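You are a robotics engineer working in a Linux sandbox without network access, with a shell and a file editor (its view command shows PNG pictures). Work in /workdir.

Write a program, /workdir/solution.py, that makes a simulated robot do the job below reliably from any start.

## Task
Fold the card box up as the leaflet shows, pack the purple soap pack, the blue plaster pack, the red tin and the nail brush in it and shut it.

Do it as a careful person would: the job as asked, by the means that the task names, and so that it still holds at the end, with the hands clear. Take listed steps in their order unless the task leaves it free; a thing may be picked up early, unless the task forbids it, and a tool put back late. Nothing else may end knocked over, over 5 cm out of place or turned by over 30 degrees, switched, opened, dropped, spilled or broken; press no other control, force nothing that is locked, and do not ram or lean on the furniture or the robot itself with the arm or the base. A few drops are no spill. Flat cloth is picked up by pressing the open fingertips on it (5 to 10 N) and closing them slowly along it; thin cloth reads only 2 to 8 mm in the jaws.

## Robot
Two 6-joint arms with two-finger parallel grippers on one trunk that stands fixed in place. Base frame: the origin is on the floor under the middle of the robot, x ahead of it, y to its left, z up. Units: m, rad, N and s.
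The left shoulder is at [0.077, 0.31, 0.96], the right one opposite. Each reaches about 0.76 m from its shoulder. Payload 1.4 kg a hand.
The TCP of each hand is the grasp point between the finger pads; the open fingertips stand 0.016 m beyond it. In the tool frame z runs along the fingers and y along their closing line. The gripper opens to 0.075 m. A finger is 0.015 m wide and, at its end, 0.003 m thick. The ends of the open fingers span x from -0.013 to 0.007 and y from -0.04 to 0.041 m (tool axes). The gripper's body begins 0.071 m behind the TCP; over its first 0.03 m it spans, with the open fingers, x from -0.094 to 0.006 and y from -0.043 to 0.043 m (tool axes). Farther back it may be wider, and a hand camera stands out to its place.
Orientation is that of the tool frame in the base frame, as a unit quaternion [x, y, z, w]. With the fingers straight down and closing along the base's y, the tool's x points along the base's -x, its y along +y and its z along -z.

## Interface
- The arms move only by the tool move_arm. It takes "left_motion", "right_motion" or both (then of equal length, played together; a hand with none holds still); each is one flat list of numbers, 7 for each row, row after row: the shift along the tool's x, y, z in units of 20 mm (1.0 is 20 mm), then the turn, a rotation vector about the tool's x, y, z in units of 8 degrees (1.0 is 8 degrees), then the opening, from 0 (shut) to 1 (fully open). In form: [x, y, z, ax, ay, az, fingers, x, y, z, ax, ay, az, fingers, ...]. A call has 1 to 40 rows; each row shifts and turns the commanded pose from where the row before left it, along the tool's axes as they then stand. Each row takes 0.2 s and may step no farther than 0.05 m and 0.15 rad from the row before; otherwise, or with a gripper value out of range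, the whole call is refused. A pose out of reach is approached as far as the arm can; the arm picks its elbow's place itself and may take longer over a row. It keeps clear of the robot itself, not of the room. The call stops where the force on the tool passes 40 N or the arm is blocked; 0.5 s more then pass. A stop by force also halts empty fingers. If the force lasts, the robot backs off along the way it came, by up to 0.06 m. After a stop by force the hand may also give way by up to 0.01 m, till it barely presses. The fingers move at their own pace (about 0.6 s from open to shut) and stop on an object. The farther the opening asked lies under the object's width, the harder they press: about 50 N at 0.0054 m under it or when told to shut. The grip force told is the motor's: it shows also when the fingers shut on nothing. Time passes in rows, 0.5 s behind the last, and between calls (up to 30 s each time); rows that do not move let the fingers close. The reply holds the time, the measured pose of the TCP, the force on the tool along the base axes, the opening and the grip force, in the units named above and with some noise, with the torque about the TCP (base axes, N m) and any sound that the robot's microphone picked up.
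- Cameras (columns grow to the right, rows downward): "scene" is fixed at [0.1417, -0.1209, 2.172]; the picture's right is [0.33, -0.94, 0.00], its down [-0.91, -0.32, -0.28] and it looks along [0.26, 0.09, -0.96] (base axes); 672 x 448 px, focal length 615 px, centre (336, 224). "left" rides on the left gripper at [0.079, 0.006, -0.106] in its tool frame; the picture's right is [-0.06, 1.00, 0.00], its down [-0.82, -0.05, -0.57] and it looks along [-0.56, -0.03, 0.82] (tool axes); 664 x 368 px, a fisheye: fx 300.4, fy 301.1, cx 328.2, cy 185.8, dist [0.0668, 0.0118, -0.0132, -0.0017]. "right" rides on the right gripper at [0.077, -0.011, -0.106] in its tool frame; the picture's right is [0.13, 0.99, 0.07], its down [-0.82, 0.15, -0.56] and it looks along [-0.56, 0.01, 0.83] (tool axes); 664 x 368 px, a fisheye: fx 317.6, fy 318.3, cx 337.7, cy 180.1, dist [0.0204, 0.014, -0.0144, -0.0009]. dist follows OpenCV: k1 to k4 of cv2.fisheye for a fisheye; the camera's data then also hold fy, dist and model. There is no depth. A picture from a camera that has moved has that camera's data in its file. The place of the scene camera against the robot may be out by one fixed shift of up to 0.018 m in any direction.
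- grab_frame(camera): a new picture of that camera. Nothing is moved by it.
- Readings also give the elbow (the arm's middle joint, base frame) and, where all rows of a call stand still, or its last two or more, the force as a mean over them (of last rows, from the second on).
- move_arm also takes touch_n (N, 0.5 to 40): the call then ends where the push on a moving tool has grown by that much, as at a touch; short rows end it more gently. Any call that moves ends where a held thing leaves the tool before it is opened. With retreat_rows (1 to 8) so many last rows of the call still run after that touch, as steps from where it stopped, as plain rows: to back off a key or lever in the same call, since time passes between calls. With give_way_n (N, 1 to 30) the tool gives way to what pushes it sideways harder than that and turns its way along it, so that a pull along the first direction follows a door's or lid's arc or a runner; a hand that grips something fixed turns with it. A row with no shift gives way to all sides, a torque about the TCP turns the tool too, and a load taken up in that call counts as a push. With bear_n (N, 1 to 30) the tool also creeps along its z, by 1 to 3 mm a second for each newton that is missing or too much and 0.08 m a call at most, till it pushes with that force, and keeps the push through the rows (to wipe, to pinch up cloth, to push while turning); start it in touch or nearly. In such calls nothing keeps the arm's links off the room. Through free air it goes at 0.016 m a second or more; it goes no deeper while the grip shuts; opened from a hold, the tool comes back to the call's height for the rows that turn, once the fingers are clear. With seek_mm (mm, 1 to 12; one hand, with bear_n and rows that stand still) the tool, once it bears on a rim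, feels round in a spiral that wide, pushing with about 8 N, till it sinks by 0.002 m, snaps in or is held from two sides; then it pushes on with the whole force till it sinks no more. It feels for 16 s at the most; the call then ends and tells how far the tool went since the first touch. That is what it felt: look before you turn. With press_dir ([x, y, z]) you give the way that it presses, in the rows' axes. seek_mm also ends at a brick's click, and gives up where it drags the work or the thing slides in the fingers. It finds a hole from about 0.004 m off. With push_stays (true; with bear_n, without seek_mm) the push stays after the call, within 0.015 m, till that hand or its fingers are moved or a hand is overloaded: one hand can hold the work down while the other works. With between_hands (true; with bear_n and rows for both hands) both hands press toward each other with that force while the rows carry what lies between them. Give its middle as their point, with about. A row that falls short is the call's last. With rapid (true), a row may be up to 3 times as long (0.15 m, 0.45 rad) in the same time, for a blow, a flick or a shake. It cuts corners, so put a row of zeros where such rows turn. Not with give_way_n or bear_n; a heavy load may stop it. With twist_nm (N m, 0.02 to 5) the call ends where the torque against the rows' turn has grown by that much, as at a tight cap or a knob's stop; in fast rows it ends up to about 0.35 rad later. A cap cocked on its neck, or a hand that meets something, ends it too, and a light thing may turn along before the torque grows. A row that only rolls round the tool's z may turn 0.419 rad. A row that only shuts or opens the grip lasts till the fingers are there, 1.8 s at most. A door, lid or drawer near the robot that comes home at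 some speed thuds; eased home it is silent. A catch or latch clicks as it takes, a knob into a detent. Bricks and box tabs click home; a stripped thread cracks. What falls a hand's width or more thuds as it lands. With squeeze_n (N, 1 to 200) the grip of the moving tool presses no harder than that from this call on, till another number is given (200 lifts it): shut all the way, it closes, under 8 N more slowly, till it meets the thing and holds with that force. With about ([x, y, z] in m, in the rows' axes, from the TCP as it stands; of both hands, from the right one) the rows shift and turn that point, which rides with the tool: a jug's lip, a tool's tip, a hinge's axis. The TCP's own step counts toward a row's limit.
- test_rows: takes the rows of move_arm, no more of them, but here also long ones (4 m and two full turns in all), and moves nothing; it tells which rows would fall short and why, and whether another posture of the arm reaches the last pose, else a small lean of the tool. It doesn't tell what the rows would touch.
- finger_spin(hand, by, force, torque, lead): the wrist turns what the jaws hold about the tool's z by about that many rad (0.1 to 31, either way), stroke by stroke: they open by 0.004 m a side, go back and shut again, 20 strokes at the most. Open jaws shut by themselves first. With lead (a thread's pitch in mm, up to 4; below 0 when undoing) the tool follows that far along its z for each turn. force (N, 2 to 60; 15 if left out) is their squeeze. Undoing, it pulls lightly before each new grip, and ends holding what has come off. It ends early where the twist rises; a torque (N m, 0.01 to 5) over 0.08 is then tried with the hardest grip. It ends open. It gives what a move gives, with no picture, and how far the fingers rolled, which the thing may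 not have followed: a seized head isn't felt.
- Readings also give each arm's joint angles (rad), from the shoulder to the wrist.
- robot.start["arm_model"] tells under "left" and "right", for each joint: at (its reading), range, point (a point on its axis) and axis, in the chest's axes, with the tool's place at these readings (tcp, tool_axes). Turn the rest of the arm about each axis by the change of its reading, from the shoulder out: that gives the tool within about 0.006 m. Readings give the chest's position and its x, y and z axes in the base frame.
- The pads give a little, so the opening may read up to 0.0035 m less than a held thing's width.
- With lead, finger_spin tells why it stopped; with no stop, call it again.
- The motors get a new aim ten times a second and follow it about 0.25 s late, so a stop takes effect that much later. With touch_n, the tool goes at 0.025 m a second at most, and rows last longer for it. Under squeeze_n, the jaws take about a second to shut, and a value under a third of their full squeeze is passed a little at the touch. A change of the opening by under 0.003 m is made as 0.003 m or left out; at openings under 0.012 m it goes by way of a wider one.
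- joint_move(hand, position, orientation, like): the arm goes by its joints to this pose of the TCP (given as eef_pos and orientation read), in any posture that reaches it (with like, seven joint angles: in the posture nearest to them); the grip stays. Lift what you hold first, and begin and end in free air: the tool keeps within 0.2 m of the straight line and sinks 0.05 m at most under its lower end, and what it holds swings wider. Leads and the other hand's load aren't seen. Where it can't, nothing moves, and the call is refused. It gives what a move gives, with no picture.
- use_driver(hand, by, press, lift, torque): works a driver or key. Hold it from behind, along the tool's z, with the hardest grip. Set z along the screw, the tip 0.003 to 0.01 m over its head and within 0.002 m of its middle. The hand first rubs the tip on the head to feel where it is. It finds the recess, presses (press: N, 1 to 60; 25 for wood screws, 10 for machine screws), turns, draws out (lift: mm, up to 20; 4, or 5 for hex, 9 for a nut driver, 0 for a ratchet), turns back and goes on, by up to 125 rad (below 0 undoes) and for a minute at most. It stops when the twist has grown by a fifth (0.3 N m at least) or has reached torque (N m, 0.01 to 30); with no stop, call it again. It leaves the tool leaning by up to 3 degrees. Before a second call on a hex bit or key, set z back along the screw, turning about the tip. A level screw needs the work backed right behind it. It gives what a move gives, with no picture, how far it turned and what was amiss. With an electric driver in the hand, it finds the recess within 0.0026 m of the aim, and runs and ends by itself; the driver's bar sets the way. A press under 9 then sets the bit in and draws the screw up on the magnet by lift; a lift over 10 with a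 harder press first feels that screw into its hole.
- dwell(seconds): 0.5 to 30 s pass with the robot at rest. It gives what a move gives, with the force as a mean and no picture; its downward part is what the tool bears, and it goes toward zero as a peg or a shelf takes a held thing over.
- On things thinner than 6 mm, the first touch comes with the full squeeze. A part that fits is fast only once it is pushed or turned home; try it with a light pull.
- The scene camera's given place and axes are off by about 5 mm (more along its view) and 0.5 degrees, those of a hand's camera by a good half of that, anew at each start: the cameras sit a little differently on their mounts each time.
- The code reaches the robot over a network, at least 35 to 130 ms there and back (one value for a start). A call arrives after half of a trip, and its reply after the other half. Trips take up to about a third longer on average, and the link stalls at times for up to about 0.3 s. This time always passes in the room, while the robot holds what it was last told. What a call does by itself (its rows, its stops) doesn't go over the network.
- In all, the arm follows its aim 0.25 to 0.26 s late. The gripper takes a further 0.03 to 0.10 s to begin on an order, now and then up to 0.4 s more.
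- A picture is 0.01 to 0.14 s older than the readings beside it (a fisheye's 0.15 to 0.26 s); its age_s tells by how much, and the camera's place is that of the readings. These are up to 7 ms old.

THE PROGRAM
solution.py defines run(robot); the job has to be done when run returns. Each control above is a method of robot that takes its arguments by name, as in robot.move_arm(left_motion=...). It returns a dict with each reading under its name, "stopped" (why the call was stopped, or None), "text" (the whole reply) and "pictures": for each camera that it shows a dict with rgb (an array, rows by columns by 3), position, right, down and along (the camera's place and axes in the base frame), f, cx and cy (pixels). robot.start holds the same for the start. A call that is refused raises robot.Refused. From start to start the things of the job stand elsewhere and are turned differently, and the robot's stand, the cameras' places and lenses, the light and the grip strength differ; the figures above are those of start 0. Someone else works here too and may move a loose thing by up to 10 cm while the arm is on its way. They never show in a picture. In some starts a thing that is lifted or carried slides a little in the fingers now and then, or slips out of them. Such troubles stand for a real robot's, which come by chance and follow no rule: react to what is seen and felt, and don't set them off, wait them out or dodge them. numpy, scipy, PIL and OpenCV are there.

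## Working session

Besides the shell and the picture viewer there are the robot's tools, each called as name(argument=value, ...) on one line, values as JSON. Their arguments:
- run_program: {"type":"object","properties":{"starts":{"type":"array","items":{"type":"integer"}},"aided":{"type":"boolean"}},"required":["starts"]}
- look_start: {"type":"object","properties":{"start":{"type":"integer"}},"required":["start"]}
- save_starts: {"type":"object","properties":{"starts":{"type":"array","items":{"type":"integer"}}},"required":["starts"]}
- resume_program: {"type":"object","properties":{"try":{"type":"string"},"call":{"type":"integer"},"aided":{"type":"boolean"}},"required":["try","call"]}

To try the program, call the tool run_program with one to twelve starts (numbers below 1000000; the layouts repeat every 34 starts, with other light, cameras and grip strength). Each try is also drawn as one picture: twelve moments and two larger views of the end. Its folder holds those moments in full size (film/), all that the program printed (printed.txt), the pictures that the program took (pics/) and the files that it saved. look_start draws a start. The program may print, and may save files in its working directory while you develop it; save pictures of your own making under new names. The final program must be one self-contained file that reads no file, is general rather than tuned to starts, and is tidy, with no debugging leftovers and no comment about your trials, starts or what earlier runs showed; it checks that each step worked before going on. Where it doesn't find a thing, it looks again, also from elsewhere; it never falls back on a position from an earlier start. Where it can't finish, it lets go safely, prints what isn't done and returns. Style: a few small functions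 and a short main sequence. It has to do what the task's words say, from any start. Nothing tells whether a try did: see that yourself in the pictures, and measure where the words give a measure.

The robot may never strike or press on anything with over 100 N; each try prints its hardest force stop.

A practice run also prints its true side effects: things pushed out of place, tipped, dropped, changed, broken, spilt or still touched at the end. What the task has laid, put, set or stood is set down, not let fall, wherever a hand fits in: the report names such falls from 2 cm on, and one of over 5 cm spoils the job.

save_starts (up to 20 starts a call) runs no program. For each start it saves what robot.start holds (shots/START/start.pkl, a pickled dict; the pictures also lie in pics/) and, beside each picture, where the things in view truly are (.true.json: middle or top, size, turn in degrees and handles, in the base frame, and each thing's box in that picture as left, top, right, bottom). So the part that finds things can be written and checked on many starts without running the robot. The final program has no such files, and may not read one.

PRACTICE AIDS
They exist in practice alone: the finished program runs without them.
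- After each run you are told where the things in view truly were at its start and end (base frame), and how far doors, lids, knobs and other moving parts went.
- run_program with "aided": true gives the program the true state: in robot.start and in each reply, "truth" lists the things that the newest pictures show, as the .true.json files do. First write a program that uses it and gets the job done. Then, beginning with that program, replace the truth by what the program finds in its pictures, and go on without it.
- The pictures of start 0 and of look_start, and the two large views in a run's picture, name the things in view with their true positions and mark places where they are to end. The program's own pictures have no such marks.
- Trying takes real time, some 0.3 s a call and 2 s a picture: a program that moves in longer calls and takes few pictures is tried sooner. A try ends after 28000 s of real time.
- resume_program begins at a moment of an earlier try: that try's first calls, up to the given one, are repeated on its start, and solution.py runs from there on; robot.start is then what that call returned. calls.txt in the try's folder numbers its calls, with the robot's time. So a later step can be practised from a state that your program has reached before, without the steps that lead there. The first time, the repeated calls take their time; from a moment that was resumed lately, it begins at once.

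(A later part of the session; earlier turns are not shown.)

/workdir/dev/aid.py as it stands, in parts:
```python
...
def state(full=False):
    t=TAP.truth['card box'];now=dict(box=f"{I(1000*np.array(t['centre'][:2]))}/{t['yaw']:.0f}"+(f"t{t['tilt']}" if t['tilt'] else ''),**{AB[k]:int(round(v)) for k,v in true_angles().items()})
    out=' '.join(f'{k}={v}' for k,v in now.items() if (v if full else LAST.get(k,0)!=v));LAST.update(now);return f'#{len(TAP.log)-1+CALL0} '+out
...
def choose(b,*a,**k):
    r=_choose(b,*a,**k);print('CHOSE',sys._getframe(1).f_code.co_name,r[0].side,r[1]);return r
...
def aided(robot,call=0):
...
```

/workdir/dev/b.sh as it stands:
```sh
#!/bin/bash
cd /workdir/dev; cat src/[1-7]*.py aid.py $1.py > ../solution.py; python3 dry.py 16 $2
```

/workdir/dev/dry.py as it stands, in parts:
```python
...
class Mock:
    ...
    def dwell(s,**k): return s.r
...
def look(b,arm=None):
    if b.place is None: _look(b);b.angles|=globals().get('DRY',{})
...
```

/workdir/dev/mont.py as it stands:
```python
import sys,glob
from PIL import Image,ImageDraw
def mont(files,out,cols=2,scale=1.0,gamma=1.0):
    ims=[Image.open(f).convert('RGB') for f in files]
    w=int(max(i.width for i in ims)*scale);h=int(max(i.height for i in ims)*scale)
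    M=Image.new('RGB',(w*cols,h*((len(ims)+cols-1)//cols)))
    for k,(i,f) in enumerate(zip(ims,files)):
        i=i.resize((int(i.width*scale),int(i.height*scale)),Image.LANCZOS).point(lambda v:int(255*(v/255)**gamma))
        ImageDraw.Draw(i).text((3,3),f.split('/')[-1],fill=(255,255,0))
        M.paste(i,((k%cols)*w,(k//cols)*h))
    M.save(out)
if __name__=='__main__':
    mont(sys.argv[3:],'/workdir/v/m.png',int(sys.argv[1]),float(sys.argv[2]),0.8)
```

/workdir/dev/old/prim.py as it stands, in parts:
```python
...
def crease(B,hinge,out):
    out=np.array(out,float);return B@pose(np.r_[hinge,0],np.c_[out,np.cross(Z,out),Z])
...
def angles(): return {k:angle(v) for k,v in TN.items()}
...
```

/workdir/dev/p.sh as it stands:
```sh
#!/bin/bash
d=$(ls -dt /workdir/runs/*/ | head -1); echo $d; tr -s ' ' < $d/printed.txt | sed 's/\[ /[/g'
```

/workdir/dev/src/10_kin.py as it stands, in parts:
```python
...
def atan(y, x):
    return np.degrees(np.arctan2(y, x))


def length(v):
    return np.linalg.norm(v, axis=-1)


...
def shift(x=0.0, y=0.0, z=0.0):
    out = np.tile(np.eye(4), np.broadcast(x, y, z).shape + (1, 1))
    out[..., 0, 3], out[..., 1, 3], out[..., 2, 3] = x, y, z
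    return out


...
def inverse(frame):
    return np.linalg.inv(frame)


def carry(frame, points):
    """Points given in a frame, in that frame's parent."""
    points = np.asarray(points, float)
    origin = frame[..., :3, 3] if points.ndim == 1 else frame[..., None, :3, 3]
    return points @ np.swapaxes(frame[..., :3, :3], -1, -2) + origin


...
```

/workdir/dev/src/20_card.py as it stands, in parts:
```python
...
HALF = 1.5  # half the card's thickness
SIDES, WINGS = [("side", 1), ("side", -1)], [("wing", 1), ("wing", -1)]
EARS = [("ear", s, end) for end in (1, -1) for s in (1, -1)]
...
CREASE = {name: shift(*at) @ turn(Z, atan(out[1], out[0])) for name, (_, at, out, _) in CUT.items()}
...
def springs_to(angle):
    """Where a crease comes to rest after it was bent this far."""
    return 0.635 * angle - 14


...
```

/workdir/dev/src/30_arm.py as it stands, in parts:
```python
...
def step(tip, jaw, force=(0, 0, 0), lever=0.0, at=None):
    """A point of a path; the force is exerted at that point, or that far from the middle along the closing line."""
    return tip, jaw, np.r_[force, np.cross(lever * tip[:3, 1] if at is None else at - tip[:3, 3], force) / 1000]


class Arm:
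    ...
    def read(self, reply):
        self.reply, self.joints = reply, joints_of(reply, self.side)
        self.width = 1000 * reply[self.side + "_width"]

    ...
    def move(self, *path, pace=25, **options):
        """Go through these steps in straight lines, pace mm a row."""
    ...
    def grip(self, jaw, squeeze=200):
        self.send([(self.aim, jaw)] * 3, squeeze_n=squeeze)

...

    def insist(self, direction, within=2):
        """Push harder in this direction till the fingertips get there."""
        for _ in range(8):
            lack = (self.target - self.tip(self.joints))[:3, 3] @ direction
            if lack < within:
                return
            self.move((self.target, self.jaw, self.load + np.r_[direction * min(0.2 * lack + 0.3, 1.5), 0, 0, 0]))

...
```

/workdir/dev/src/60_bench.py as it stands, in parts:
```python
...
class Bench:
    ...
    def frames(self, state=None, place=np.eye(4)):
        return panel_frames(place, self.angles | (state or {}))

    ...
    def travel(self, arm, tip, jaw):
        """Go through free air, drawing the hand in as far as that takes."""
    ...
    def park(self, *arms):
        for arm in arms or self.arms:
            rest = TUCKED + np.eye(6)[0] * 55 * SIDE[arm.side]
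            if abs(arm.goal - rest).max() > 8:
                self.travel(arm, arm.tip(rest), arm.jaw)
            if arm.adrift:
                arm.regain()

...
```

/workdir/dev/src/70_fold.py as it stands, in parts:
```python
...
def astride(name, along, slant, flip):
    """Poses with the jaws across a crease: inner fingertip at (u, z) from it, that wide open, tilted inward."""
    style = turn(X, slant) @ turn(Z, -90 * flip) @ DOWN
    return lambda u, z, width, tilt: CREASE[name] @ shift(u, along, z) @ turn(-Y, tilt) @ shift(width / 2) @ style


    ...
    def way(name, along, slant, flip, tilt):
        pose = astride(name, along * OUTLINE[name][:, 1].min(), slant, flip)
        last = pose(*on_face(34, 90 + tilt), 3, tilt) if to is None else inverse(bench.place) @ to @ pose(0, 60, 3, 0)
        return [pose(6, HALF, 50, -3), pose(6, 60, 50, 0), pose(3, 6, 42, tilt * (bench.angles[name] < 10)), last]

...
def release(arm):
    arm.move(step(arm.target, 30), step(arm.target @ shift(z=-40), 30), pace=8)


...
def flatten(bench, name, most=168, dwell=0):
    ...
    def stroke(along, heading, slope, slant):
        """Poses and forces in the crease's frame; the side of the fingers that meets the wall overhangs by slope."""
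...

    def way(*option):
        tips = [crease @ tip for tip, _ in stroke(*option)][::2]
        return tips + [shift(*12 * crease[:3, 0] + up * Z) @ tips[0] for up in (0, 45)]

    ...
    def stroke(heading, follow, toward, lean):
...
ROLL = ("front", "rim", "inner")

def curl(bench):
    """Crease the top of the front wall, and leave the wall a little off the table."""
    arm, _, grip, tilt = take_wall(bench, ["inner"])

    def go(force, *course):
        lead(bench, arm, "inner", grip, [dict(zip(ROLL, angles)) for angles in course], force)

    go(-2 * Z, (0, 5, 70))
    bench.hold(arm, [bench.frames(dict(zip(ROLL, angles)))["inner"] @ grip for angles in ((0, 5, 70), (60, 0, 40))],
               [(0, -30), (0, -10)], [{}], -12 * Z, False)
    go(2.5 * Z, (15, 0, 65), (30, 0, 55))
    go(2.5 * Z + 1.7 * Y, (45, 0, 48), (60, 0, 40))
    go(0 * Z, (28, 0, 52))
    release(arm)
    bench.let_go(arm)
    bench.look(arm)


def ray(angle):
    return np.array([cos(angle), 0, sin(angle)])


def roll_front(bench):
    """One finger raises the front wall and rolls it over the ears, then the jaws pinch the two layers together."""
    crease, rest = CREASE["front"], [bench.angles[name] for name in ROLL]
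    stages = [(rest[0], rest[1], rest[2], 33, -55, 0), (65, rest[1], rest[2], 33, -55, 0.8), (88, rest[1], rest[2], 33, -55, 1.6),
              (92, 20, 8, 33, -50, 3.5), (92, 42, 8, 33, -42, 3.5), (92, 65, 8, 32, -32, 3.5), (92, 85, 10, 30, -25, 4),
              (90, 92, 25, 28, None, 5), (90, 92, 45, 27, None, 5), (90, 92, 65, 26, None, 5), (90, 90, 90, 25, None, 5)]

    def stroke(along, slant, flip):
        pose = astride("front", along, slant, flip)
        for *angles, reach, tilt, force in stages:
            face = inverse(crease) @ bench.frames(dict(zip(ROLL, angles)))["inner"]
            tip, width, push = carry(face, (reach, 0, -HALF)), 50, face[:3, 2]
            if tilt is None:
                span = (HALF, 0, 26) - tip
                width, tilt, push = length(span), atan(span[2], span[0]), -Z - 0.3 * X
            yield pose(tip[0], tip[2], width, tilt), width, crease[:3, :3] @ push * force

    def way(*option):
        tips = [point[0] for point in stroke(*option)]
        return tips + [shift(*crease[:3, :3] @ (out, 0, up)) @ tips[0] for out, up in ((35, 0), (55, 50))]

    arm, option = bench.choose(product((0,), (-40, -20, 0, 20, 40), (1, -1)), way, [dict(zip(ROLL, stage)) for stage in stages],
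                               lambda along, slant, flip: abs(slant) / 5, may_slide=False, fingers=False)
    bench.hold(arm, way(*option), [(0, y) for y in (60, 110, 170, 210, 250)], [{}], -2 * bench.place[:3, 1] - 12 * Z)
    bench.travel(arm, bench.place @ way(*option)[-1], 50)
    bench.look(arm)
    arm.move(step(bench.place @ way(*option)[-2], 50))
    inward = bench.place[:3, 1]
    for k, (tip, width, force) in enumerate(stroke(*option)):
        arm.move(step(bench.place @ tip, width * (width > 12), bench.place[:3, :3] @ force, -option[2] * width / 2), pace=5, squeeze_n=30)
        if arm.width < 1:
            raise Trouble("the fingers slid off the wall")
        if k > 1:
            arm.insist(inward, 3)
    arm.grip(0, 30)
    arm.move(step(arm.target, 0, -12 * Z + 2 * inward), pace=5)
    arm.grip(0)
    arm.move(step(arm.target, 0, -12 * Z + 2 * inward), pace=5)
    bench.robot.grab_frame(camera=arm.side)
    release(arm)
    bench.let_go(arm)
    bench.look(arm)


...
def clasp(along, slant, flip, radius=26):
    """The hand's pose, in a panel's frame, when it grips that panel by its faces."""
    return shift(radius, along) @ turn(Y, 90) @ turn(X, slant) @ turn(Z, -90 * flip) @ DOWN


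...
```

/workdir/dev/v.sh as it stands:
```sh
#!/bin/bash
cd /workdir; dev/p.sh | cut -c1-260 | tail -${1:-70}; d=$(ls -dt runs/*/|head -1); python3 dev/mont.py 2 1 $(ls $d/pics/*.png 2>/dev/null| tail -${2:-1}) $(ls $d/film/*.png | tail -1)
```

resume_program(try="054_start16", call=210, aided=true)

```text
start 16: the program ran to its end; ended at 854 s after 18 calls; force stops 0; side effects: cw kit is still touched; cw kit inner is still touched; picture: runs/055_start16/film.png
truly, at the start (base frame, m): card box middle [0.412, -0.129, 0.742], turned 1.0 degrees; purple soap pack middle [0.484, 0.269, 0.752], turned 66.0 degrees; card box inside top [0.412, -0.127, 0.744], turned 1.0 degrees; blue plaster pack middle [0.373, -0.433, 0.75], turned -16.0 degrees; red tin middle [0.596, 0.329, 0.75], turned -70.0 degrees; nail brush middle [0.553, -0.408, 0.752], turned 9.0 degrees; card box lid flap middle [0.408, 0.178, 0.742], turned to 0.0 degrees (shut 90.0, open 0.0); card box inner wall middle [0.414, -0.294, 0.742], turned to -0.0 degrees (shut 90.0, open 0.0); card box left front ear middle [0.291, -0.238, 0.742], turned to -0.0 degrees (shut 90.0, open 0.0); card box wall top middle [0.414, -0.265, 0.742], turned to -0.0 degrees (shut 90.0, open 0.0); card box left lid wing middle [0.297, 0.082, 0.742], turned to 0.0 degrees (shut 90.0, open 0.0); card box front wall middle [0.413, -0.236, 0.742], turned to -0.0 degrees (shut 90.0, open 0.0); card box lid middle [0.409, 0.08, 0.742], turned to 0.0 degrees (shut 90.0, open 0.0)
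truly, at the end (base frame, m): card box middle [0.45, -0.081, 0.742], turned -10.0 degrees; purple soap pack middle [0.489, 0.286, 0.752], turned 80.0 degrees; card box inside top [0.451, -0.079, 0.744], turned -10.0 degrees; blue plaster pack middle [0.373, -0.433, 0.75], turned -16.0 degrees; red tin middle [0.596, 0.329, 0.75], turned -70.0 degrees; nail brush middle [0.553, -0.408, 0.752], turned 9.0 degrees; card box wall top middle [0.437, -0.156, 0.795], turned to 68.9 degrees (shut 90.0, open 0.0); card box inner wall middle [0.442, -0.128, 0.799], turned to 11.5 degrees (shut 90.0, open 0.0); card box front wall middle [0.437, -0.16, 0.768], turned to 92.5 degrees (shut 90.0, open 0.0); card box back wall middle [0.469, 0.025, 0.743], turned to 0.0 degrees (shut 90.0, open 0.0); card box left back ear middle [0.394, 0.011, 0.771], turned to 85.0 degrees (shut 90.0, open 0.0); card box right back ear middle [0.536, -0.011, 0.771], turned to 78.5 degrees (shut 90.0, open 0.0); card box left front ear middle [0.367, -0.133, 0.771], turned to 116.1 degrees (shut 90.0, open 0.0); card box left side middle [0.352, -0.064, 0.768], turned to 83.1 degrees (shut 90.0, open 0.0); card box right side middle [0.548, -0.098, 0.768], turned to 83.4 degrees (shut 90.0, open 0.0); card box lid middle [0.487, 0.125, 0.743], turned to -0.0 degrees (shut 90.0, open 0.0)
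truly, parts that move: card box lid flap turns from 90 (shut) to 0 (open) degrees: 0 at the start, 0 to 0 on the way, 0 at the end; card box inner wall turns from 90 (shut) to 0 (open) degrees: -0 at the start, -0 to 18.9 on the way, 11.5 at the end; card box left front ear turns from 90 (shut) to 0 (open) degrees: -0 at the start, -0 to 117.9 on the way, 116.1 at the end; card box wall top turns from 90 (shut) to 0 (open) degrees: -0 at the start, -0.1 to 68.9 on the way, 68.9 at the end; card box left lid wing turns from 90 (shut) to 0 (open) degrees: 0 at the start, 0 to 0.1 on the way, 0.1 at the end; card box front wall turns from 90 (shut) to 0 (open) degrees: -0 at the start, -0 to 94.5 on the way, 92.5 at the end; card box lid turns from 90 (shut) to 0 (open) degrees: 0 at the start, -0.6 to 0.1 on the way, -0 at the end; card box left side turns from 90 (shut) to 0 (open) degrees: 81.3 at the start, 77.8 to 84.7 on the way, 83.1 at the end
```

```bash
cd /workdir; dev/v.sh 80 1
```

```text
/workdir/runs/055_start16/
CHOSE roll_front right (0, 0, -1)
CHOSE hold left (0, 20, 0, 0)
roll_front #217 box=450,-81/-10 fw=43 wt=1 iw=1 rs=80 rbe=78 rfe=76 ls=81 lbe=85 lfe=82 |r -2,-200,39 e-2,-2,-2 F0,1,0 w50.2
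roll_front #218 |r -2,-166,38 e-2,-3,-3 F0,1,0 w50.2
roll_front #219 fw=64 rs=79 rfe=83 lfe=84 |r -1,-137,58 e-1,-2,-4 F0,1,1 w49.9
roll_front #220 fw=84 wt=3 iw=2 rfe=88 ls=80 lfe=88 |r -1,-102,67 e-1,-2,-4 F0,3,-1 w49.9
roll_front #221 fw=93 wt=12 iw=9 rs=78 rfe=106 lfe=108 |r -1,-81,65 e-1,-2,-2 F0,4,-3 w49.9
roll_front #222 fw=94 wt=26 iw=13 rfe=115 ls=78 lfe=118 |r -1,-72,61 e-1,-3,1 F0,4,-5 w50.2
roll_front #223 wt=48 rfe=116 lfe=114 |r -1,-65,52 e-1,-1,2 F0,2,-7 w50.2
roll_front #224 wt=56 iw=14 rs=79 rfe=114 ls=79 |r -1,-65,49 e-1,1,10 F-1,2,-11 w50.2
roll_front #225 fw=93 wt=61 iw=16 rs=81 ls=81 lfe=115 |r -1,-62,49 e-1,4,16 F0,4,-14 w37.8
roll_front #226 iw=19 rs=82 rfe=115 ls=82 |r 0,-64,51 e0,5,22 F-1,4,-18 w31.0
roll_front #227 wt=64 iw=15 rfe=116 lfe=116 |r 1,-66,53 e1,7,26 F0,3,-19 w19.8
roll_front #228 fw=92 wt=69 iw=12 rs=83 rfe=115 ls=83 |r 2,-63,53 e2,16,27 F0,1,-18 w0.0
 File "solution.py", line 859, in run
 File "solution.py", line 869, in main
 File "solution.py", line 728, in roll_front
<run_path>.Trouble: the fingers slid off the wall
END #228 box=450,-81/-10 fw=92 wt=69 iw=12 rs=83 rbe=78 rfe=115 ls=83 lbe=85 lfe=116
 
```

View /workdir/v/m.png

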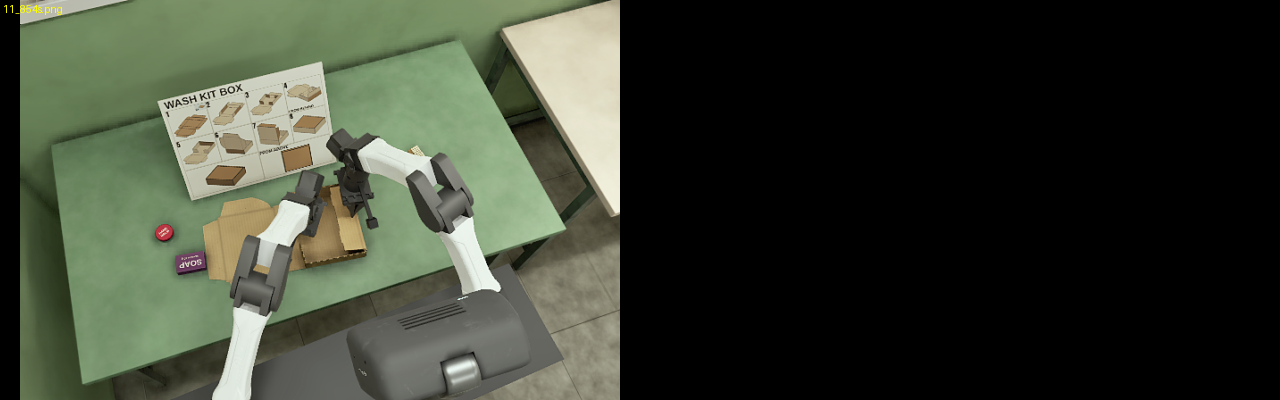

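```bash
cd /workdir/dev
python3 - <<'E'
p='src/70_fold.py';s=open(p).read()
a=s.index("              (92, 20, 8, 33");b=s.index("    def stroke(along, slant, flip):\n        pose = astride(\"front\"")
s=s[:a]+'''              (92, 20, 8, 33, -50, 3), (92, 42, 12, 33, -45, 3), (85, 50, 18, 33, -45, -3), (80, 58, 30, 32, -40, -4),
              (80, 60, 50, 31, None, -4), (82, 63, 70, 30, None, -4), (85, 63, 88, 30, None, -4), (88, 63, 103, 30, None, -4), (90, 63, 117, 30, None, -4)]

'''+s[b:]
s=s.replace('''            tip, width, push = carry(face, (reach, 0, -HALF)), 50, face[:3, 2]
            if tilt is None:
                span = (HALF, 0, 26) - tip
                width, tilt, push = length(span), atan(span[2], span[0]), -Z - 0.3 * X
''','''            tip, width, push = carry(face, (reach, 0, -HALF)), 55, face[:3, 2] if force > 0 else Z
            if tilt is None:
                span = 28 * ray(angles[0]) + HALF * X - tip
                width, tilt = length(span), atan(span[2], span[0])
''').replace('''            arm.insist(inward, 3)
    arm.grip(0, 30)
    arm.move(step(arm.target, 0, -12''','''            arm.insist(inward, 3)
            arm.insist(-inward, 3)
    arm.grip(0, 30)
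    arm.move(step(arm.target, 0, -12''')
open(p,'w').write(s)
E
./b.sh e1 v | tail
```

```text
CHOSE roll_front right (0, 0, -1)
CHOSE hold left (0, 35, -25, 0)
dry ok 0
```

resume_program(try="054_start16", call=210, aided=true)

```text
start 16: the program ran to its end; ended at 868 s after 30 calls; force stops 0; side effects: cw kit is still touched; cw kit inner is still touched; picture: runs/056_start16/film.png
truly, at the start (base frame, m): card box middle [0.412, -0.129, 0.742], turned 1.0 degrees; purple soap pack middle [0.484, 0.269, 0.752], turned 66.0 degrees; card box inside top [0.412, -0.127, 0.744], turned 1.0 degrees; blue plaster pack middle [0.373, -0.433, 0.75], turned -16.0 degrees; red tin middle [0.596, 0.329, 0.75], turned -70.0 degrees; nail brush middle [0.553, -0.408, 0.752], turned 9.0 degrees; card box lid flap middle [0.408, 0.178, 0.742], turned to 0.0 degrees (shut 90.0, open 0.0); card box inner wall middle [0.414, -0.294, 0.742], turned to -0.0 degrees (shut 90.0, open 0.0); card box left front ear middle [0.291, -0.238, 0.742], turned to -0.0 degrees (shut 90.0, open 0.0); card box wall top middle [0.414, -0.265, 0.742], turned to -0.0 degrees (shut 90.0, open 0.0); card box left lid wing middle [0.297, 0.082, 0.742], turned to 0.0 degrees (shut 90.0, open 0.0); card box front wall middle [0.413, -0.236, 0.742], turned to -0.0 degrees (shut 90.0, open 0.0); card box lid middle [0.409, 0.08, 0.742], turned to 0.0 degrees (shut 90.0, open 0.0)
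truly, at the end (base frame, m): card box middle [0.451, -0.083, 0.742], turned -10.0 degrees; purple soap pack middle [0.489, 0.286, 0.752], turned 80.0 degrees; card box inside top [0.451, -0.082, 0.744], turned -10.0 degrees; blue plaster pack middle [0.373, -0.433, 0.75], turned -16.0 degrees; red tin middle [0.596, 0.329, 0.75], turned -70.0 degrees; nail brush middle [0.553, -0.408, 0.752], turned 9.0 degrees; card box inner wall middle [0.441, -0.139, 0.791], turned to 9.5 degrees (shut 90.0, open 0.0); card box wall top middle [0.436, -0.167, 0.793], turned to 94.3 degrees (shut 90.0, open 0.0); card box back wall middle [0.469, 0.022, 0.743], turned to 0.0 degrees (shut 90.0, open 0.0); card box front wall middle [0.436, -0.167, 0.768], turned to 82.4 degrees (shut 90.0, open 0.0); card box left back ear middle [0.398, 0.008, 0.767], turned to 85.0 degrees (shut 90.0, open 0.0); card box right back ear middle [0.533, -0.013, 0.768], turned to 78.5 degrees (shut 90.0, open 0.0); card box left side middle [0.356, -0.067, 0.768], turned to 91.3 degrees (shut 90.0, open 0.0); card box right side middle [0.546, -0.1, 0.768], turned to 89.9 degrees (shut 90.0, open 0.0); card box lid middle [0.487, 0.123, 0.743], turned to -0.0 degrees (shut 90.0, open 0.0); card box left lid wing middle [0.377, 0.145, 0.743], turned to 0.1 degrees (shut 90.0, open 0.0)
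truly, parts that move: card box lid flap turns from 90 (shut) to 0 (open) degrees: 0 at the start, 0 to 0 on the way, 0 at the end; card box inner wall turns from 90 (shut) to 0 (open) degrees: -0 at the start, -0 to 13.6 on the way, 9.5 at the end; card box left front ear turns from 90 (shut) to 0 (open) degrees: -0 at the start, -0 to 118.7 on the way, 102 at the end; card box wall top turns from 90 (shut) to 0 (open) degrees: -0 at the start, -0 to 94.3 on the way, 94.3 at the end; card box left lid wing turns from 90 (shut) to 0 (open) degrees: 0 at the start, 0 to 0.1 on the way, 0.1 at the end; card box front wall turns from 90 (shut) to 0 (open) degrees: -0 at the start, -0 to 95.1 on the way, 82.4 at the end; card box lid turns from 90 (shut) to 0 (open) degrees: 0 at the start, 0 to 0.1 on the way, -0 at the end; card box left back ear turns from 90 (shut) to 0 (open) degrees: 85 at the start, 85 to 85 on the way, 85 at the end
```

```bash
cd /workdir; dev/v.sh 80 1
```

```text
/workdir/runs/056_start16/
CHOSE roll_front right (0, 0, -1)
CHOSE hold left (0, 35, -25, 0)
roll_front #217 box=451,-83/-10 fw=43 wt=1 iw=1 rs=80 rbe=78 rfe=76 ls=81 lbe=85 lfe=82 |r -3,-202,37 e-3,-3,-2 F0,1,0 w50.2
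roll_front #218 |r -2,-167,35 e-2,-3,-4 F-1,1,0 w56.1
roll_front #219 fw=63 rs=79 rfe=82 lfe=83 |r -1,-140,55 e-1,-3,-5 F0,2,0 w56.1
roll_front #220 fw=86 wt=3 iw=2 rfe=88 ls=80 lfe=89 |r -1,-103,65 e-1,-1,-3 F0,2,0 w56.1
roll_front #221 fw=93 wt=12 iw=9 rs=78 rfe=106 lfe=108 |r -3,-83,62 e-3,-3,-4 F0,4,-3 w56.1
roll_front #222 fw=95 wt=29 iw=13 rfe=118 ls=78 lfe=119 |r -4,-71,56 e-4,-3,-1 F0,4,-5 w56.1
insist #223 wt=30 rfe=120 ls=77 |r -4,-70,55 e-4,-2,-1 F0,4,-4 w56.1
roll_front #224 lfe=117 |r -2,-73,55 e-2,-1,2 F0,1,-4 w56.4
roll_front #225 fw=94 wt=37 rfe=113 ls=76 lfe=110 |r -3,-71,51 e-3,5,6 F0,0,-8 w56.4
insist #226 wt=40 rfe=108 lfe=105 |r -3,-73,50 e-3,3,4 F0,-1,-7 w56.4
roll_front #227 wt=51 iw=12 ls=78 lfe=109 |r -3,-69,48 e-3,3,9 F0,2,-10 w40.6
roll_front #228 wt=60 iw=14 rs=81 rfe=112 ls=81 lfe=113 |r -2,-68,50 e-2,4,17 F-1,3,-17 w31.3
insist #229 fw=93 wt=62 rs=82 rfe=113 |r -1,-69,49 e-1,4,16 F-1,2,-15 w31.3
insist #230 wt=64 iw=13 ls=82 lfe=114 |r -2,-69,48 e-2,3,15 F0,1,-15 w31.6
insist #231 |r -2,-70,48 e-2,3,15 F0,0,-14 w31.6
roll_front #232 wt=68 iw=12 rs=83 rfe=114 ls=83 |r -1,-69,52 e-1,5,23 F0,1,-17 w23.9
insist #233 fw=92 lfe=115 |r -1,-70,52 e-1,4,23 F0,0,-17 w23.9
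insist #234 wt=69 |r -1,-70,52 e-1,4,23 F0,-1,-16 w23.9
insist #235 rs=84 ls=84 |r 0,-71,51 e0,3,22 F-1,-2,-17 w24.2
roll_front #236 wt=74 iw=9 rs=85 ls=85 |r -1,-68,54 e-1,8,27 F0,-1,-15 w16.1
insist #237 |r -1,-69,54 e-1,7,27 F0,-2,-17 w16.1
insist #238 wt=75 |r 0,-71,54 e0,5,27 F-1,-3,-17 w16.4
insist #239 fw=84 wt=94 rs=90 rfe=89 ls=92 lfe=106 |r 1,-77,50 e1,-1,23 F0,-4,-14 w16.4
roll_front #240 fw=82 iw=10 ls=91 lfe=102 |r 0,-70,50 e0,9,23 F0,-3,-12 w0.0
 File "solution.py", line 860, in run
 File "solution.py", line 870, in main
 File "solution.py", line 728, in roll_front
<run_path>.Trouble: the fingers slid off the wall
END #240 box=451,-83/-10 fw=82 wt=94 iw=10 rs=90 rbe=78 rfe=89 ls=91 lbe=85 lfe=102
 
```

```bash
cd /workdir/dev
python3 - <<'E'
p='src/70_fold.py';s=open(p).read()
a=s.index("    stages = [(rest[0]");b=s.index("    def way(*option):\n        tips = [point[0]")
s=s[:a]+'''    stages = [(*rest, -55, 0, 0), (65, *rest[1:], -55, 0.8, 0), (88, *rest[1:], -55, 1.6, 0),
              (93, 20, 10, -50, 4, 2), (93, 42, 13, -45, 3, 4), (93, 60, 14, -40, 1, 5), (85, 68, 14, -40, -1.5, 5), (75, 78, 14, -35, -2, 5),
              (77, 88, 22, -35, -2, 5), (80, 90, 40, None, -2, 5), (82, 90, 55, None, -1, 5), (85, 90, 70, None, 0, 5), (90, 90, 90, None, 2, 5)]

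    def stroke(along, slant, flip):
        pose = astride("front", along, slant, flip)
        for *angles, tilt, inward, down in stages:
            face = inverse(crease) @ bench.frames(dict(zip(ROLL, angles)))["inner"]
            tip, width = carry(face, (36, 0, -HALF)), 58
            if tilt is None:
                span = 18 * ray(angles[0]) + HALF * X - tip
                width, tilt = length(span), atan(span[2], span[0])
            yield pose(tip[0], tip[2], width, tilt), width, crease[:3, :3] @ (-inward, 0, -down)

'''+s[b:]
open(p,'w').write(s)
E
./b.sh e1 v | tail
```

```text
CHOSE roll_front right (0, 0, -1)
CHOSE hold left (1, 5, 0, 70)
dry ok 0
```

resume_program(try="054_start16", call=210, aided=true)

```text
start 16: the program ran to its end; ended at 909 s after 72 calls; force stops 0; side effects: cw kit back is still touched; cw kit inner is still touched; picture: runs/057_start16/film.png
truly, at the start (base frame, m): card box middle [0.412, -0.129, 0.742], turned 1.0 degrees; purple soap pack middle [0.484, 0.269, 0.752], turned 66.0 degrees; card box inside top [0.412, -0.127, 0.744], turned 1.0 degrees; blue plaster pack middle [0.373, -0.433, 0.75], turned -16.0 degrees; red tin middle [0.596, 0.329, 0.75], turned -70.0 degrees; nail brush middle [0.553, -0.408, 0.752], turned 9.0 degrees; card box lid flap middle [0.408, 0.178, 0.742], turned to 0.0 degrees (shut 90.0, open 0.0); card box inner wall middle [0.414, -0.294, 0.742], turned to -0.0 degrees (shut 90.0, open 0.0); card box left front ear middle [0.291, -0.238, 0.742], turned to -0.0 degrees (shut 90.0, open 0.0); card box wall top middle [0.414, -0.265, 0.742], turned to -0.0 degrees (shut 90.0, open 0.0); card box left lid wing middle [0.297, 0.082, 0.742], turned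 to 0.0 degrees (shut 90.0, open 0.0); card box front wall middle [0.413, -0.236, 0.742], turned to -0.0 degrees (shut 90.0, open 0.0); card box lid middle [0.409, 0.08, 0.742], turned to 0.0 degrees (shut 90.0, open 0.0)
truly, at the end (base frame, m): card box middle [0.454, -0.068, 0.742], turned -9.0 degrees; purple soap pack middle [0.49, 0.297, 0.752], turned 81.0 degrees; card box inside top [0.454, -0.066, 0.744], turned -9.0 degrees; blue plaster pack middle [0.373, -0.433, 0.75], turned -16.0 degrees; red tin middle [0.596, 0.329, 0.75], turned -70.0 degrees; nail brush middle [0.553, -0.408, 0.752], turned 9.0 degrees; card box front wall middle [0.443, -0.139, 0.766], turned to 112.0 degrees (shut 90.0, open 0.0); card box back wall middle [0.471, 0.038, 0.742], turned to -0.0 degrees (shut 90.0, open 0.0); card box wall top middle [0.445, -0.127, 0.793], turned to 13.5 degrees (shut 90.0, open 0.0); card box inner wall middle [0.448, -0.107, 0.812], turned to 11.4 degrees (shut 90.0, open 0.0); card box left back ear middle [0.382, 0.026, 0.779], turned to 84.6 degrees (shut 90.0, open 0.0); card box right back ear middle [0.552, 0.002, 0.779], turned to 78.1 degrees (shut 90.0, open 0.0); card box left front ear middle [0.349, -0.104, 0.772], turned to 150.9 degrees (shut 90.0, open 0.0); card box lid middle [0.487, 0.139, 0.742], turned to 0.0 degrees (shut 90.0, open 0.0); card box left side middle [0.346, -0.05, 0.764], turned to 58.4 degrees (shut 90.0, open 0.0); card box right side middle [0.562, -0.085, 0.764], turned to 58.9 degrees (shut 90.0, open 0.0)
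truly, parts that move: card box lid flap turns from 90 (shut) to 0 (open) degrees: 0 at the start, 0 to 0 on the way, 0 at the end; card box inner wall turns from 90 (shut) to 0 (open) degrees: -0 at the start, -0 to 11.4 on the way, 11.4 at the end; card box left front ear turns from 90 (shut) to 0 (open) degrees: -0 at the start, -0 to 160 on the way, 150.9 at the end; card box wall top turns from 90 (shut) to 0 (open) degrees: -0 at the start, -0 to 13.5 on the way, 13.5 at the end; card box left lid wing turns from 90 (shut) to 0 (open) degrees: 0 at the start, 0 to 0.1 on the way, 0.1 at the end; card box front wall turns from 90 (shut) to 0 (open) degrees: -0 at the start, -0 to 127.2 on the way, 112 at the end; card box lid turns from 90 (shut) to 0 (open) degrees: 0 at the start, 0 to 0.1 on the way, 0 at the end; card box back wall turns from 90 (shut) to 0 (open) degrees: -0.2 at the start, -0.2 to 12.2 on the way, -0 at the end
```

```bash
cd /workdir; dev/v.sh 80 1
```

```text
/workdir/runs/057_start16/
CHOSE roll_front right (0, 0, -1)
CHOSE hold left (1, 5, 0, 70)
roll_front #217 box=450,-81/-10 fw=43 wt=1 iw=1 rs=80 rbe=78 rfe=76 ls=81 lbe=85 lfe=82 |r -3,-204,38 e-3,-2,-2 F0,1,0 w50.2
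roll_front #218 |r -1,-169,38 e-1,-1,-2 F-1,0,0 w59.2
roll_front #219 box=450,-81/-10t1 fw=62 bw=1 rfe=82 lfe=83 |r -1,-141,58 e-1,-2,-3 F0,2,0 w58.9
roll_front #220 box=450,-81/-10t4 fw=82 wt=3 iw=2 bw=4 rfe=88 ls=80 lfe=88 |r 0,-103,68 e0,-1,-1 F0,2,0 w58.9
roll_front #221 box=451,-79/-10t12 fw=94 wt=4 bw=12 rfe=111 ls=79 lfe=116 |r -2,-80,64 e-2,-3,-2 F0,6,-4 w58.9
insist #222 rfe=115 ls=78 lfe=118 |r -2,-79,65 e-2,-2,-1 F0,6,-4 w58.9
roll_front #223 box=450,-81/-10t3 fw=104 wt=6 bw=3 rfe=151 ls=70 lfe=148 |r -2,-85,42 e-2,-20,-13 F0,9,-6 w58.6
insist #224 box=451,-80/-10t3 fw=106 ls=68 lfe=150 |r -2,-82,42 e-2,-17,-13 F0,9,-5 w58.6
insist #225 box=451,-80/-10t4 fw=108 bw=4 rfe=152 ls=65 lfe=151 |r -2,-80,42 e-2,-15,-13 F0,9,-4 w58.6
insist #226 fw=110 ls=63 lfe=152 |r -2,-77,42 e-2,-12,-13 F0,10,-3 w58.6
insist #227 box=451,-80/-10t5 fw=112 bw=5 rfe=153 ls=60 lfe=153 |r -1,-74,45 e-1,-9,-11 F0,10,-3 w58.6
insist #228 box=451,-79/-10t7 fw=114 wt=7 bw=7 rs=57 rfe=156 lfe=156 |r 0,-67,49 e0,-2,-7 F-1,10,-3 w58.6
roll_front #229 box=451,-80/-10 fw=117 wt=6 bw=0 rs=54 rfe=157 |r 0,-77,32 e0,-17,-13 F-1,5,-6 w58.9
insist #230 fw=118 rs=52 |r 0,-76,32 e0,-15,-13 F-1,6,-5 w58.9
insist #231 fw=119 rs=51 rfe=158 lfe=157 |r 0,-75,32 e0,-14,-13 F0,7,-5 w58.9
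insist #232 fw=120 rs=50 rfe=159 lfe=158 |r -1,-73,31 e-1,-13,-14 F0,7,-4 w58.6
insist #233 fw=121 rs=48 lfe=159 |r -1,-72,31 e-1,-12,-14 F0,8,-4 w58.6
insist #234 fw=122 rs=47 |r 0,-71,31 e0,-10,-14 F0,9,-3 w58.6
insist #235 box=451,-80/-10t1 fw=124 bw=1 rs=44 rfe=160 lfe=160 |r -1,-68,32 e-1,-8,-13 F0,10,-3 w58.6
insist #236 box=451,-79/-10t3 fw=126 bw=3 rs=42 rfe=158 lfe=158 |r 0,-65,34 e0,-4,-11 F0,11,-3 w58.6
insist #237 box=451,-79/-10t4 fw=127 bw=4 rs=39 rfe=156 lfe=156 |r -1,-61,36 e-1,-1,-9 F0,11,-3 w58.6
roll_front #238 box=451,-79/-10 fw=118 wt=2 bw=0 rfe=139 ls=41 lfe=139 |r 0,-79,30 e0,-11,-15 F-1,0,-3 w59.2
insist #239 rfe=140 ls=42 |r 0,-78,30 e0,-10,-15 F-1,1,-3 w59.2
insist #240 lfe=140 |r -1,-78,30 e-1,-10,-15 F-1,2,-3 w59.2
insist #241 rfe=141 ls=43 lfe=141 |r -1,-77,30 e-1,-9,-15 F-1,4,-3 w58.9
insist #242 |r -1,-77,30 e-1,-9,-14 F-1,5,-3 w58.9
insist #243 fw=119 rfe=144 lfe=144 |r -1,-76,31 e-1,-8,-14 F-1,6,-3 w58.9
insist #244 box=451,-79/-10t2 fw=122 bw=2 rfe=152 ls=44 lfe=152 |r -2,-70,33 e-2,-3,-12 F0,6,-2 w58.9
roll_front #245 box=451,-79/-10 fw=111 bw=0 rfe=129 ls=45 lfe=128 |r -5,-87,34 e-5,-9,-11 F0,-2,-2 w59.2
insist #246 fw=110 rfe=128 ls=46 lfe=127 |r -5,-87,35 e-5,-9,-10 F1,0,-2 w59.2
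insist #247 ls=47 |r -5,-86,36 e-5,-8,-9 F1,1,-2 w59.2
insist #248 ls=48 |r -6,-85,36 e-6,-7,-10 F1,3,-2 w58.9
insist #249 fw=111 rfe=130 lfe=129 |r -6,-85,35 e-6,-7,-10 F1,4,-2 w58.9
insist #250 fw=113 rfe=136 lfe=136 |r -6,-82,36 e-6,-4,-10 F1,4,-1 w58.9
insist #251 fw=114 rfe=140 lfe=139 |r -6,-81,36 e-6,-3,-10 F1,5,0 w58.9
roll_front #252 fw=119 rfe=152 lfe=152 |r -4,-81,30 e-4,-6,-2 F1,-1,-4 w59.5
insist #253 fw=120 rfe=154 lfe=154 |r -5,-78,29 e-5,-4,-3 F1,-1,-3 w59.2
insist #254 fw=121 rfe=156 lfe=156 |r -6,-77,28 e-6,-3,-4 F1,0,-4 w59.2
roll_front #255 fw=107 wt=1 iw=1 rfe=130 ls=53 lfe=129 |r -3,-94,12 e-3,-24,-14 F-1,3,-6 w37.8
insist #256 fw=101 rfe=114 ls=56 lfe=113 |r -4,-95,11 e-4,-26,-15 F0,4,-5 w37.8
insist #257 |r -4,-95,11 e-4,-26,-15 F0,6,-5 w37.8
insist #258 fw=102 |r -3,-94,12 e-3,-25,-14 F0,7,-5 w37.5
insist #259 rfe=116 lfe=114 |r -3,-94,12 e-3,-25,-14 F0,8,-5 w37.5
insist #260 fw=103 rfe=118 lfe=117 |r -3,-93,12 e-3,-24,-14 F0,10,-5 w37.2
insist #261 fw=104 rfe=123 ls=55 lfe=122 |r -3,-92,12 e-3,-23,-14 F0,11,-4 w37.2
insist #262 box=451,-78/-10 fw=108 rfe=136 lfe=135 |r -4,-89,11 e-4,-20,-15 F0,11,-2 w37.2
insist #263 box=451,-77/-10 fw=110 rfe=143 lfe=142 |r -4,-87,11 e-4,-18,-15 F0,12,-1 w37.2
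roll_front #264 fw=99 rfe=110 ls=59 lfe=108 |r -2,-93,12 e-2,-22,-10 F-1,3,-6 w30.4
insist #265 fw=95 rfe=101 ls=61 lfe=100 |r -3,-94,9 e-3,-23,-13 F0,4,-4 w30.4
insist #266 |r -3,-93,9 e-3,-22,-13 F0,5,-4 w30.4
insist #267 lfe=101 |r -3,-92,9 e-3,-21,-13 F0,6,-3 w30.1
insist #268 fw=97 rfe=106 lfe=105 |r -4,-91,9 e-4,-20,-13 F0,8,-3 w30.1
insist #269 fw=98 rfe=107 |r -4,-91,9 e-4,-20,-13 F0,9,-3 w29.8
insist #270 rfe=108 lfe=106 |r -4,-90,9 e-4,-19,-13 F0,10,-3 w29.8
insist #271 rfe=110 lfe=108 |r -3,-90,10 e-3,-19,-12 F0,12,-4 w29.8
insist #272 fw=99 rfe=112 lfe=110 |r -4,-89,9 e-4,-18,-13 F0,13,-3 w29.5
roll_front #273 box=452,-73/-10 fw=101 wt=5 iw=3 rfe=120 lfe=117 |r -2,-86,10 e-2,-12,-9 F-1,2,-5 w21.7
insist #274 fw=102 rfe=125 ls=60 lfe=122 |r -3,-84,9 e-3,-11,-9 F0,3,-4 w21.4
insist #275 lfe=123 |r -3,-83,10 e-3,-10,-9 F0,4,-4 w21.4
insist #276 |r -4,-83,9 e-4,-10,-9 F0,6,-4 w21.4
insist #277 fw=103 wt=4 rfe=126 lfe=124 |r -4,-82,9 e-4,-8,-9 F0,7,-4 w21.1
insist #278 |r -3,-82,10 e-3,-8,-9 F0,8,-4 w21.1
insist #279 rfe=127 |r -4,-81,9 e-4,-7,-9 F0,10,-3 w20.8
insist #280 wt=3 rfe=128 |r -4,-80,10 e-4,-7,-9 F0,11,-4 w20.8
insist #281 rfe=129 lfe=125 |r -3,-80,10 e-3,-6,-9 F0,12,-4 w20.8
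roll_front #282 box=454,-68/-9 fw=112 wt=14 iw=11 rfe=152 ls=58 lfe=151 |r 1,-71,11 e1,7,-6 F0,1,-1 w0.0
 File "solution.py", line 860, in run
 File "solution.py", line 870, in main
 File "solution.py", line 728, in roll_front
<run_path>.Trouble: the fingers slid off the wall
END #282 box=454,-68/-9 fw=112 wt=14 iw=11 rs=39 rbe=78 rfe=152 ls=58 lbe=85 lfe=151
 
```

```bash
cd /workdir/dev
python3 - <<'E'
p='src/70_fold.py';s=open(p).read()
a=s.index("def curl(");b=s.index("def ray(")
s=s[:a]+'''def curl(bench):
    """Crease the top of the front wall by twisting it, with that crease on the table."""
    rest = bench.angles["front"]

    def states(most):
        course = [(rest, 0, 0), (rest / 2, 5, 40), (0, 10, 80), (0, 12, most - 12), (0, 0, springs_to(most)), (rest - 10, 0, springs_to(most))]
        return [dict(zip(ROLL, angles)) for angles in course]

    def way(along, slant, flip, most):
        tips = [bench.frames(state)["inner"] @ clasp(along, slant, flip) for state in states(most)]
        return tips + [tips[0] @ shift(z=-50)]

    options = product((-25, 0, 25), range(-40, 41, 10), (1, -1), (135, 145, 155))
    arm, option = bench.choose(options, way, states(145), lambda *o: abs(o[1]) / 20 - o[3] / 5, may_slide=False, fingers=False)
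    bench.travel(arm, bench.place @ way(*option)[-1], 36)
    bench.look(arm)
    tips = bench.place @ way(*option)
    arm.move(step(tips[0], 36), pace=12)
    arm.grip(0)
    at = carry(bench.place @ CREASE["front"], 30 * X)
    arm.move(step(tips[1], 0, -2 * Z, at=at), step(tips[2], 0, -5 * Z, at=at), pace=6)
    arm.move(step(tips[3], 0, -5 * Z, at=at), pace=6)
    bench.robot.dwell(seconds=20)
    arm.move(step(tips[4], 0), step(tips[5], 0), pace=8)
    release(arm)
    bench.park(arm)
    bench.look(arm)


'''+s[b:]
a=s.index("    stages = [(*rest");b=s.index("    def stroke(along, slant, flip):\n        pose = astride(\"front\"")
s=s[:a]+'''    stages = [(*rest, -55, 0, 0), (55, 2, rest[2] + 12, -55, 0.7, 0.5), (70, 5, rest[2] + 22, -45, 0.8, 1.5), (80, 7, 98, -35, 0, 2.5),
              (80, 12, 113, None, -1, 4), (82, 20, 120, None, -1, 4), (85, 35, 120, None, 0, 4), (88, 50, 118, None, 1, 4), (90, 63, 117, None, 2, 4)]

'''+s[b:]
s=s.replace("carry(face, (36, 0, -HALF)), 58","carry(face, (33, 0, -HALF)), 55").replace("span = 18 * ray","span = 24 * ray").replace("for y in (60, 110, 170, 210, 250)]","for y in (30, 45, 60)]")
s=s.replace('''            arm.insist(inward, 3)
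            arm.insist(-inward, 3)''','''            arm.insist(inward, 3, 2)
            arm.insist(-inward, 3, 2)''')
open(p,'w').write(s)
p='src/30_arm.py';s=open(p).read()
s=s.replace("def insist(self, direction, within=2):","def insist(self, direction, within=2, tries=8):").replace("for _ in range(8):","for _ in range(tries):")
open(p,'w').write(s)
E
cat > e1.py <<'E'
TRY=('054',210)
DRY={SIDES[0]:80,SIDES[1]:81,'front':43}|dict(zip(EARS,(78,85,90,82)))
def main(robot):
    b=aided(robot,TRY[1])
    curl(b);print('==',state(True))
    roll_front(b);print('==',state(True))
E
./b.sh e1 v | tail
```

```text
CHOSE curl right (-25, 20, -1, 145)
CHOSE roll_front right (0, 0, -1)
CHOSE hold left (0, 35, -25, 0)
dry ok 1
```

resume_program(try="054_start16", call=210, aided=true)

```text
start 16: the program ran to its end; ended at 899 s after 25 calls; force stops 0; side effects: cw kit is still touched; cw kit inner is still touched; picture: runs/058_start16/film.png
truly, at the start (base frame, m): card box middle [0.412, -0.129, 0.742], turned 1.0 degrees; purple soap pack middle [0.484, 0.269, 0.752], turned 66.0 degrees; card box inside top [0.412, -0.127, 0.744], turned 1.0 degrees; blue plaster pack middle [0.373, -0.433, 0.75], turned -16.0 degrees; red tin middle [0.596, 0.329, 0.75], turned -70.0 degrees; nail brush middle [0.553, -0.408, 0.752], turned 9.0 degrees; card box lid flap middle [0.408, 0.178, 0.742], turned to 0.0 degrees (shut 90.0, open 0.0); card box inner wall middle [0.414, -0.294, 0.742], turned to -0.0 degrees (shut 90.0, open 0.0); card box left front ear middle [0.291, -0.238, 0.742], turned to -0.0 degrees (shut 90.0, open 0.0); card box wall top middle [0.414, -0.265, 0.742], turned to -0.0 degrees (shut 90.0, open 0.0); card box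 left lid wing middle [0.297, 0.082, 0.742], turned to 0.0 degrees (shut 90.0, open 0.0); card box front wall middle [0.413, -0.236, 0.742], turned to -0.0 degrees (shut 90.0, open 0.0); card box lid middle [0.409, 0.08, 0.742], turned to 0.0 degrees (shut 90.0, open 0.0)
truly, at the end (base frame, m): card box middle [0.453, -0.078, 0.742], turned -11.0 degrees; purple soap pack middle [0.49, 0.295, 0.752], turned 81.0 degrees; card box inside top [0.453, -0.076, 0.744], turned -11.0 degrees; red tin middle [0.596, 0.329, 0.75], turned -70.0 degrees; nail brush middle [0.553, -0.408, 0.752], turned 9.0 degrees; card box wall top middle [0.437, -0.164, 0.797], turned to 8.0 degrees (shut 90.0, open 0.0); card box inner wall middle [0.441, -0.143, 0.786], turned to 120.7 degrees (shut 90.0, open 0.0); card box front wall middle [0.437, -0.161, 0.768], turned to 83.9 degrees (shut 90.0, open 0.0); card box back wall middle [0.472, 0.027, 0.743], turned to 0.0 degrees (shut 90.0, open 0.0); card box left front ear middle [0.372, -0.143, 0.769], turned to 89.2 degrees (shut 90.0, open 0.0); card box left back ear middle [0.4, 0.014, 0.768], turned to 84.9 degrees (shut 90.0, open 0.0); card box right back ear middle [0.536, -0.008, 0.768], turned to 78.4 degrees (shut 90.0, open 0.0); card box left side middle [0.357, -0.06, 0.768], turned to 89.0 degrees (shut 90.0, open 0.0); card box right side middle [0.548, -0.096, 0.768], turned to 89.0 degrees (shut 90.0, open 0.0); card box lid middle [0.491, 0.128, 0.743], turned to -0.0 degrees (shut 90.0, open 0.0); card box left lid wing middle [0.382, 0.151, 0.743], turned to 0.1 degrees (shut 90.0, open 0.0)
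truly, parts that move: card box lid flap turns from 90 (shut) to 0 (open) degrees: 0 at the start, 0 to 0 on the way, 0 at the end; card box inner wall turns from 90 (shut) to 0 (open) degrees: -0 at the start, -0 to 120.9 on the way, 120.7 at the end; card box left front ear turns from 90 (shut) to 0 (open) degrees: -0 at the start, -0 to 101.8 on the way, 89.2 at the end; card box wall top turns from 90 (shut) to 0 (open) degrees: -0 at the start, -0 to 10.5 on the way, 8 at the end; card box left lid wing turns from 90 (shut) to 0 (open) degrees: 0 at the start, 0 to 0.1 on the way, 0.1 at the end; card box front wall turns from 90 (shut) to 0 (open) degrees: -0 at the start, -0 to 84 on the way, 83.9 at the end; card box lid turns from 90 (shut) to 0 (open) degrees: 0 at the start, 0 to 0 on the way, -0 at the end; card box right front ear turns from 90 (shut) to 0 (open) degrees: 76.4 at the start, 76.3 to 96.1 on the way, 89.2 at the end
```

```bash
cd /workdir; dev/v.sh 50 1
```

```text
/workdir/runs/058_start16/
CHOSE curl right (-25, 20, -1, 145)
curl #214 box=450,-81/-10 fw=43 wt=1 iw=1 rs=80 rbe=78 rfe=76 ls=81 lbe=85 lfe=82 |r -28,-144,56 e-3,-1,-1 F1,2,-2 w36.0
curl #216 box=454,-74/-10 fw=0 wt=10 iw=76 |r -23,-135,29 e2,5,1 F-1,-1,-6 w2.2
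curl #217 fw=16 wt=8 iw=119 ls=86 lfe=101 |r -22,-107,34 e3,11,18 F1,-3,-8 w1.9
curl #219 box=453,-76/-10 fw=28 wt=2 iw=80 ls=81 lfe=84 |r -24,-118,55 e1,3,-1 F-1,0,3 w1.9
release #220 box=453,-78/-11 fw=24 wt=1 iw=71 |r -40,-110,88 e-2,-3,-3 F0,1,3 w30.1
== #221 box=453,-78/-11 fw=24 wt=1 iw=71 rs=80 rbe=78 rfe=76 ls=81 lbe=85 lfe=84
CHOSE roll_front right (0, 0, -1)
CHOSE hold left (0, 35, -25, 0)
roll_front #226 |r -2,-185,32 e-2,-3,-3 F0,1,0 w50.2
roll_front #227 |r -2,-149,31 e-2,-1,-3 F0,0,0 w56.1
roll_front #228 fw=53 wt=2 iw=82 rs=79 rfe=79 |r -2,-110,43 e-2,-4,-4 F0,3,-2 w56.1
roll_front #229 fw=66 wt=5 iw=96 rfe=83 |r -2,-91,41 e-2,-3,-3 F0,2,-3 w56.1
insist #230 fw=65 |r -2,-90,41 e-2,-1,-2 F0,2,-2 w56.1
roll_front #231 fw=74 iw=97 rfe=96 ls=80 lfe=86 |r -1,-83,41 e-1,-3,1 F-1,2,-5 w56.1
roll_front #232 fw=75 wt=1 iw=103 rs=81 ls=81 lfe=88 |r -2,-77,43 e-2,-4,9 F1,2,-7 w36.0
insist #233 fw=76 wt=2 |r -2,-77,43 e-2,-3,9 F1,3,-8 w36.0
insist #234 |r -2,-76,43 e-2,-3,9 F1,4,-8 w35.7
 >> stopped in row 4 (right hand): the held thing left the tool; the commanded pose is now the measured one
 File "solution.py", line 870, in run
 File "solution.py", line 881, in main
 File "solution.py", line 736, in roll_front
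 File "solution.py", line 841, in move
 File "solution.py", line 313, in move
 File "solution.py", line 301, in send
 File "solution.py", line 280, in note
<run_path>.Trouble: stopped in row 4 (right hand): the held thing left the tool; the commanded pose is now the
END #235 box=453,-78/-11 fw=84 wt=8 iw=121 rs=89 rbe=78 rfe=89 ls=89 lbe=85 lfe=89
 
```

```bash
cd /workdir; python3 - <<'E'
import pickle
L=pickle.load(open('runs/058_start16/log.pkl','rb'))
for e in L[-4:]:
    r=e['r'];print(r['left_wrist_force'],r['left_eef_pos'],r['right_wrist_force'],r['right_width'],r['right_grasp_force'],len(e['kw'].get('right_motion',[]))//7, [round(75*x,1) for x in e['kw']['right_motion'][6::7]])
E
```

```text
[0.0, 3.6, 15.6] [0.4511, -0.0481, 0.7615] [-1.1, -4.9, 12.1] 0.036 7.0 6 [50.9, 46.8, 42.7, 38.6, 34.5, 34.5]
[-0.7, 2.3, 16.4] [0.4511, -0.0481, 0.7615] [-1.4, -5.7, 12.4] 0.036 7.3 2 [34.5, 34.5]
[-0.7, 3.7, 16.1] [0.4511, -0.0481, 0.7615] [-1.6, -4.1, 10.3] 0.0357 6.5 2 [34.5, 34.5]
[-1.1, 2.2, 4.3] [0.4532, -0.0483, 0.7655] [-0.1, -0.2, 2.8] 0.0279 0.1 4 [32.2, 29.9, 27.6, 27.6]
```

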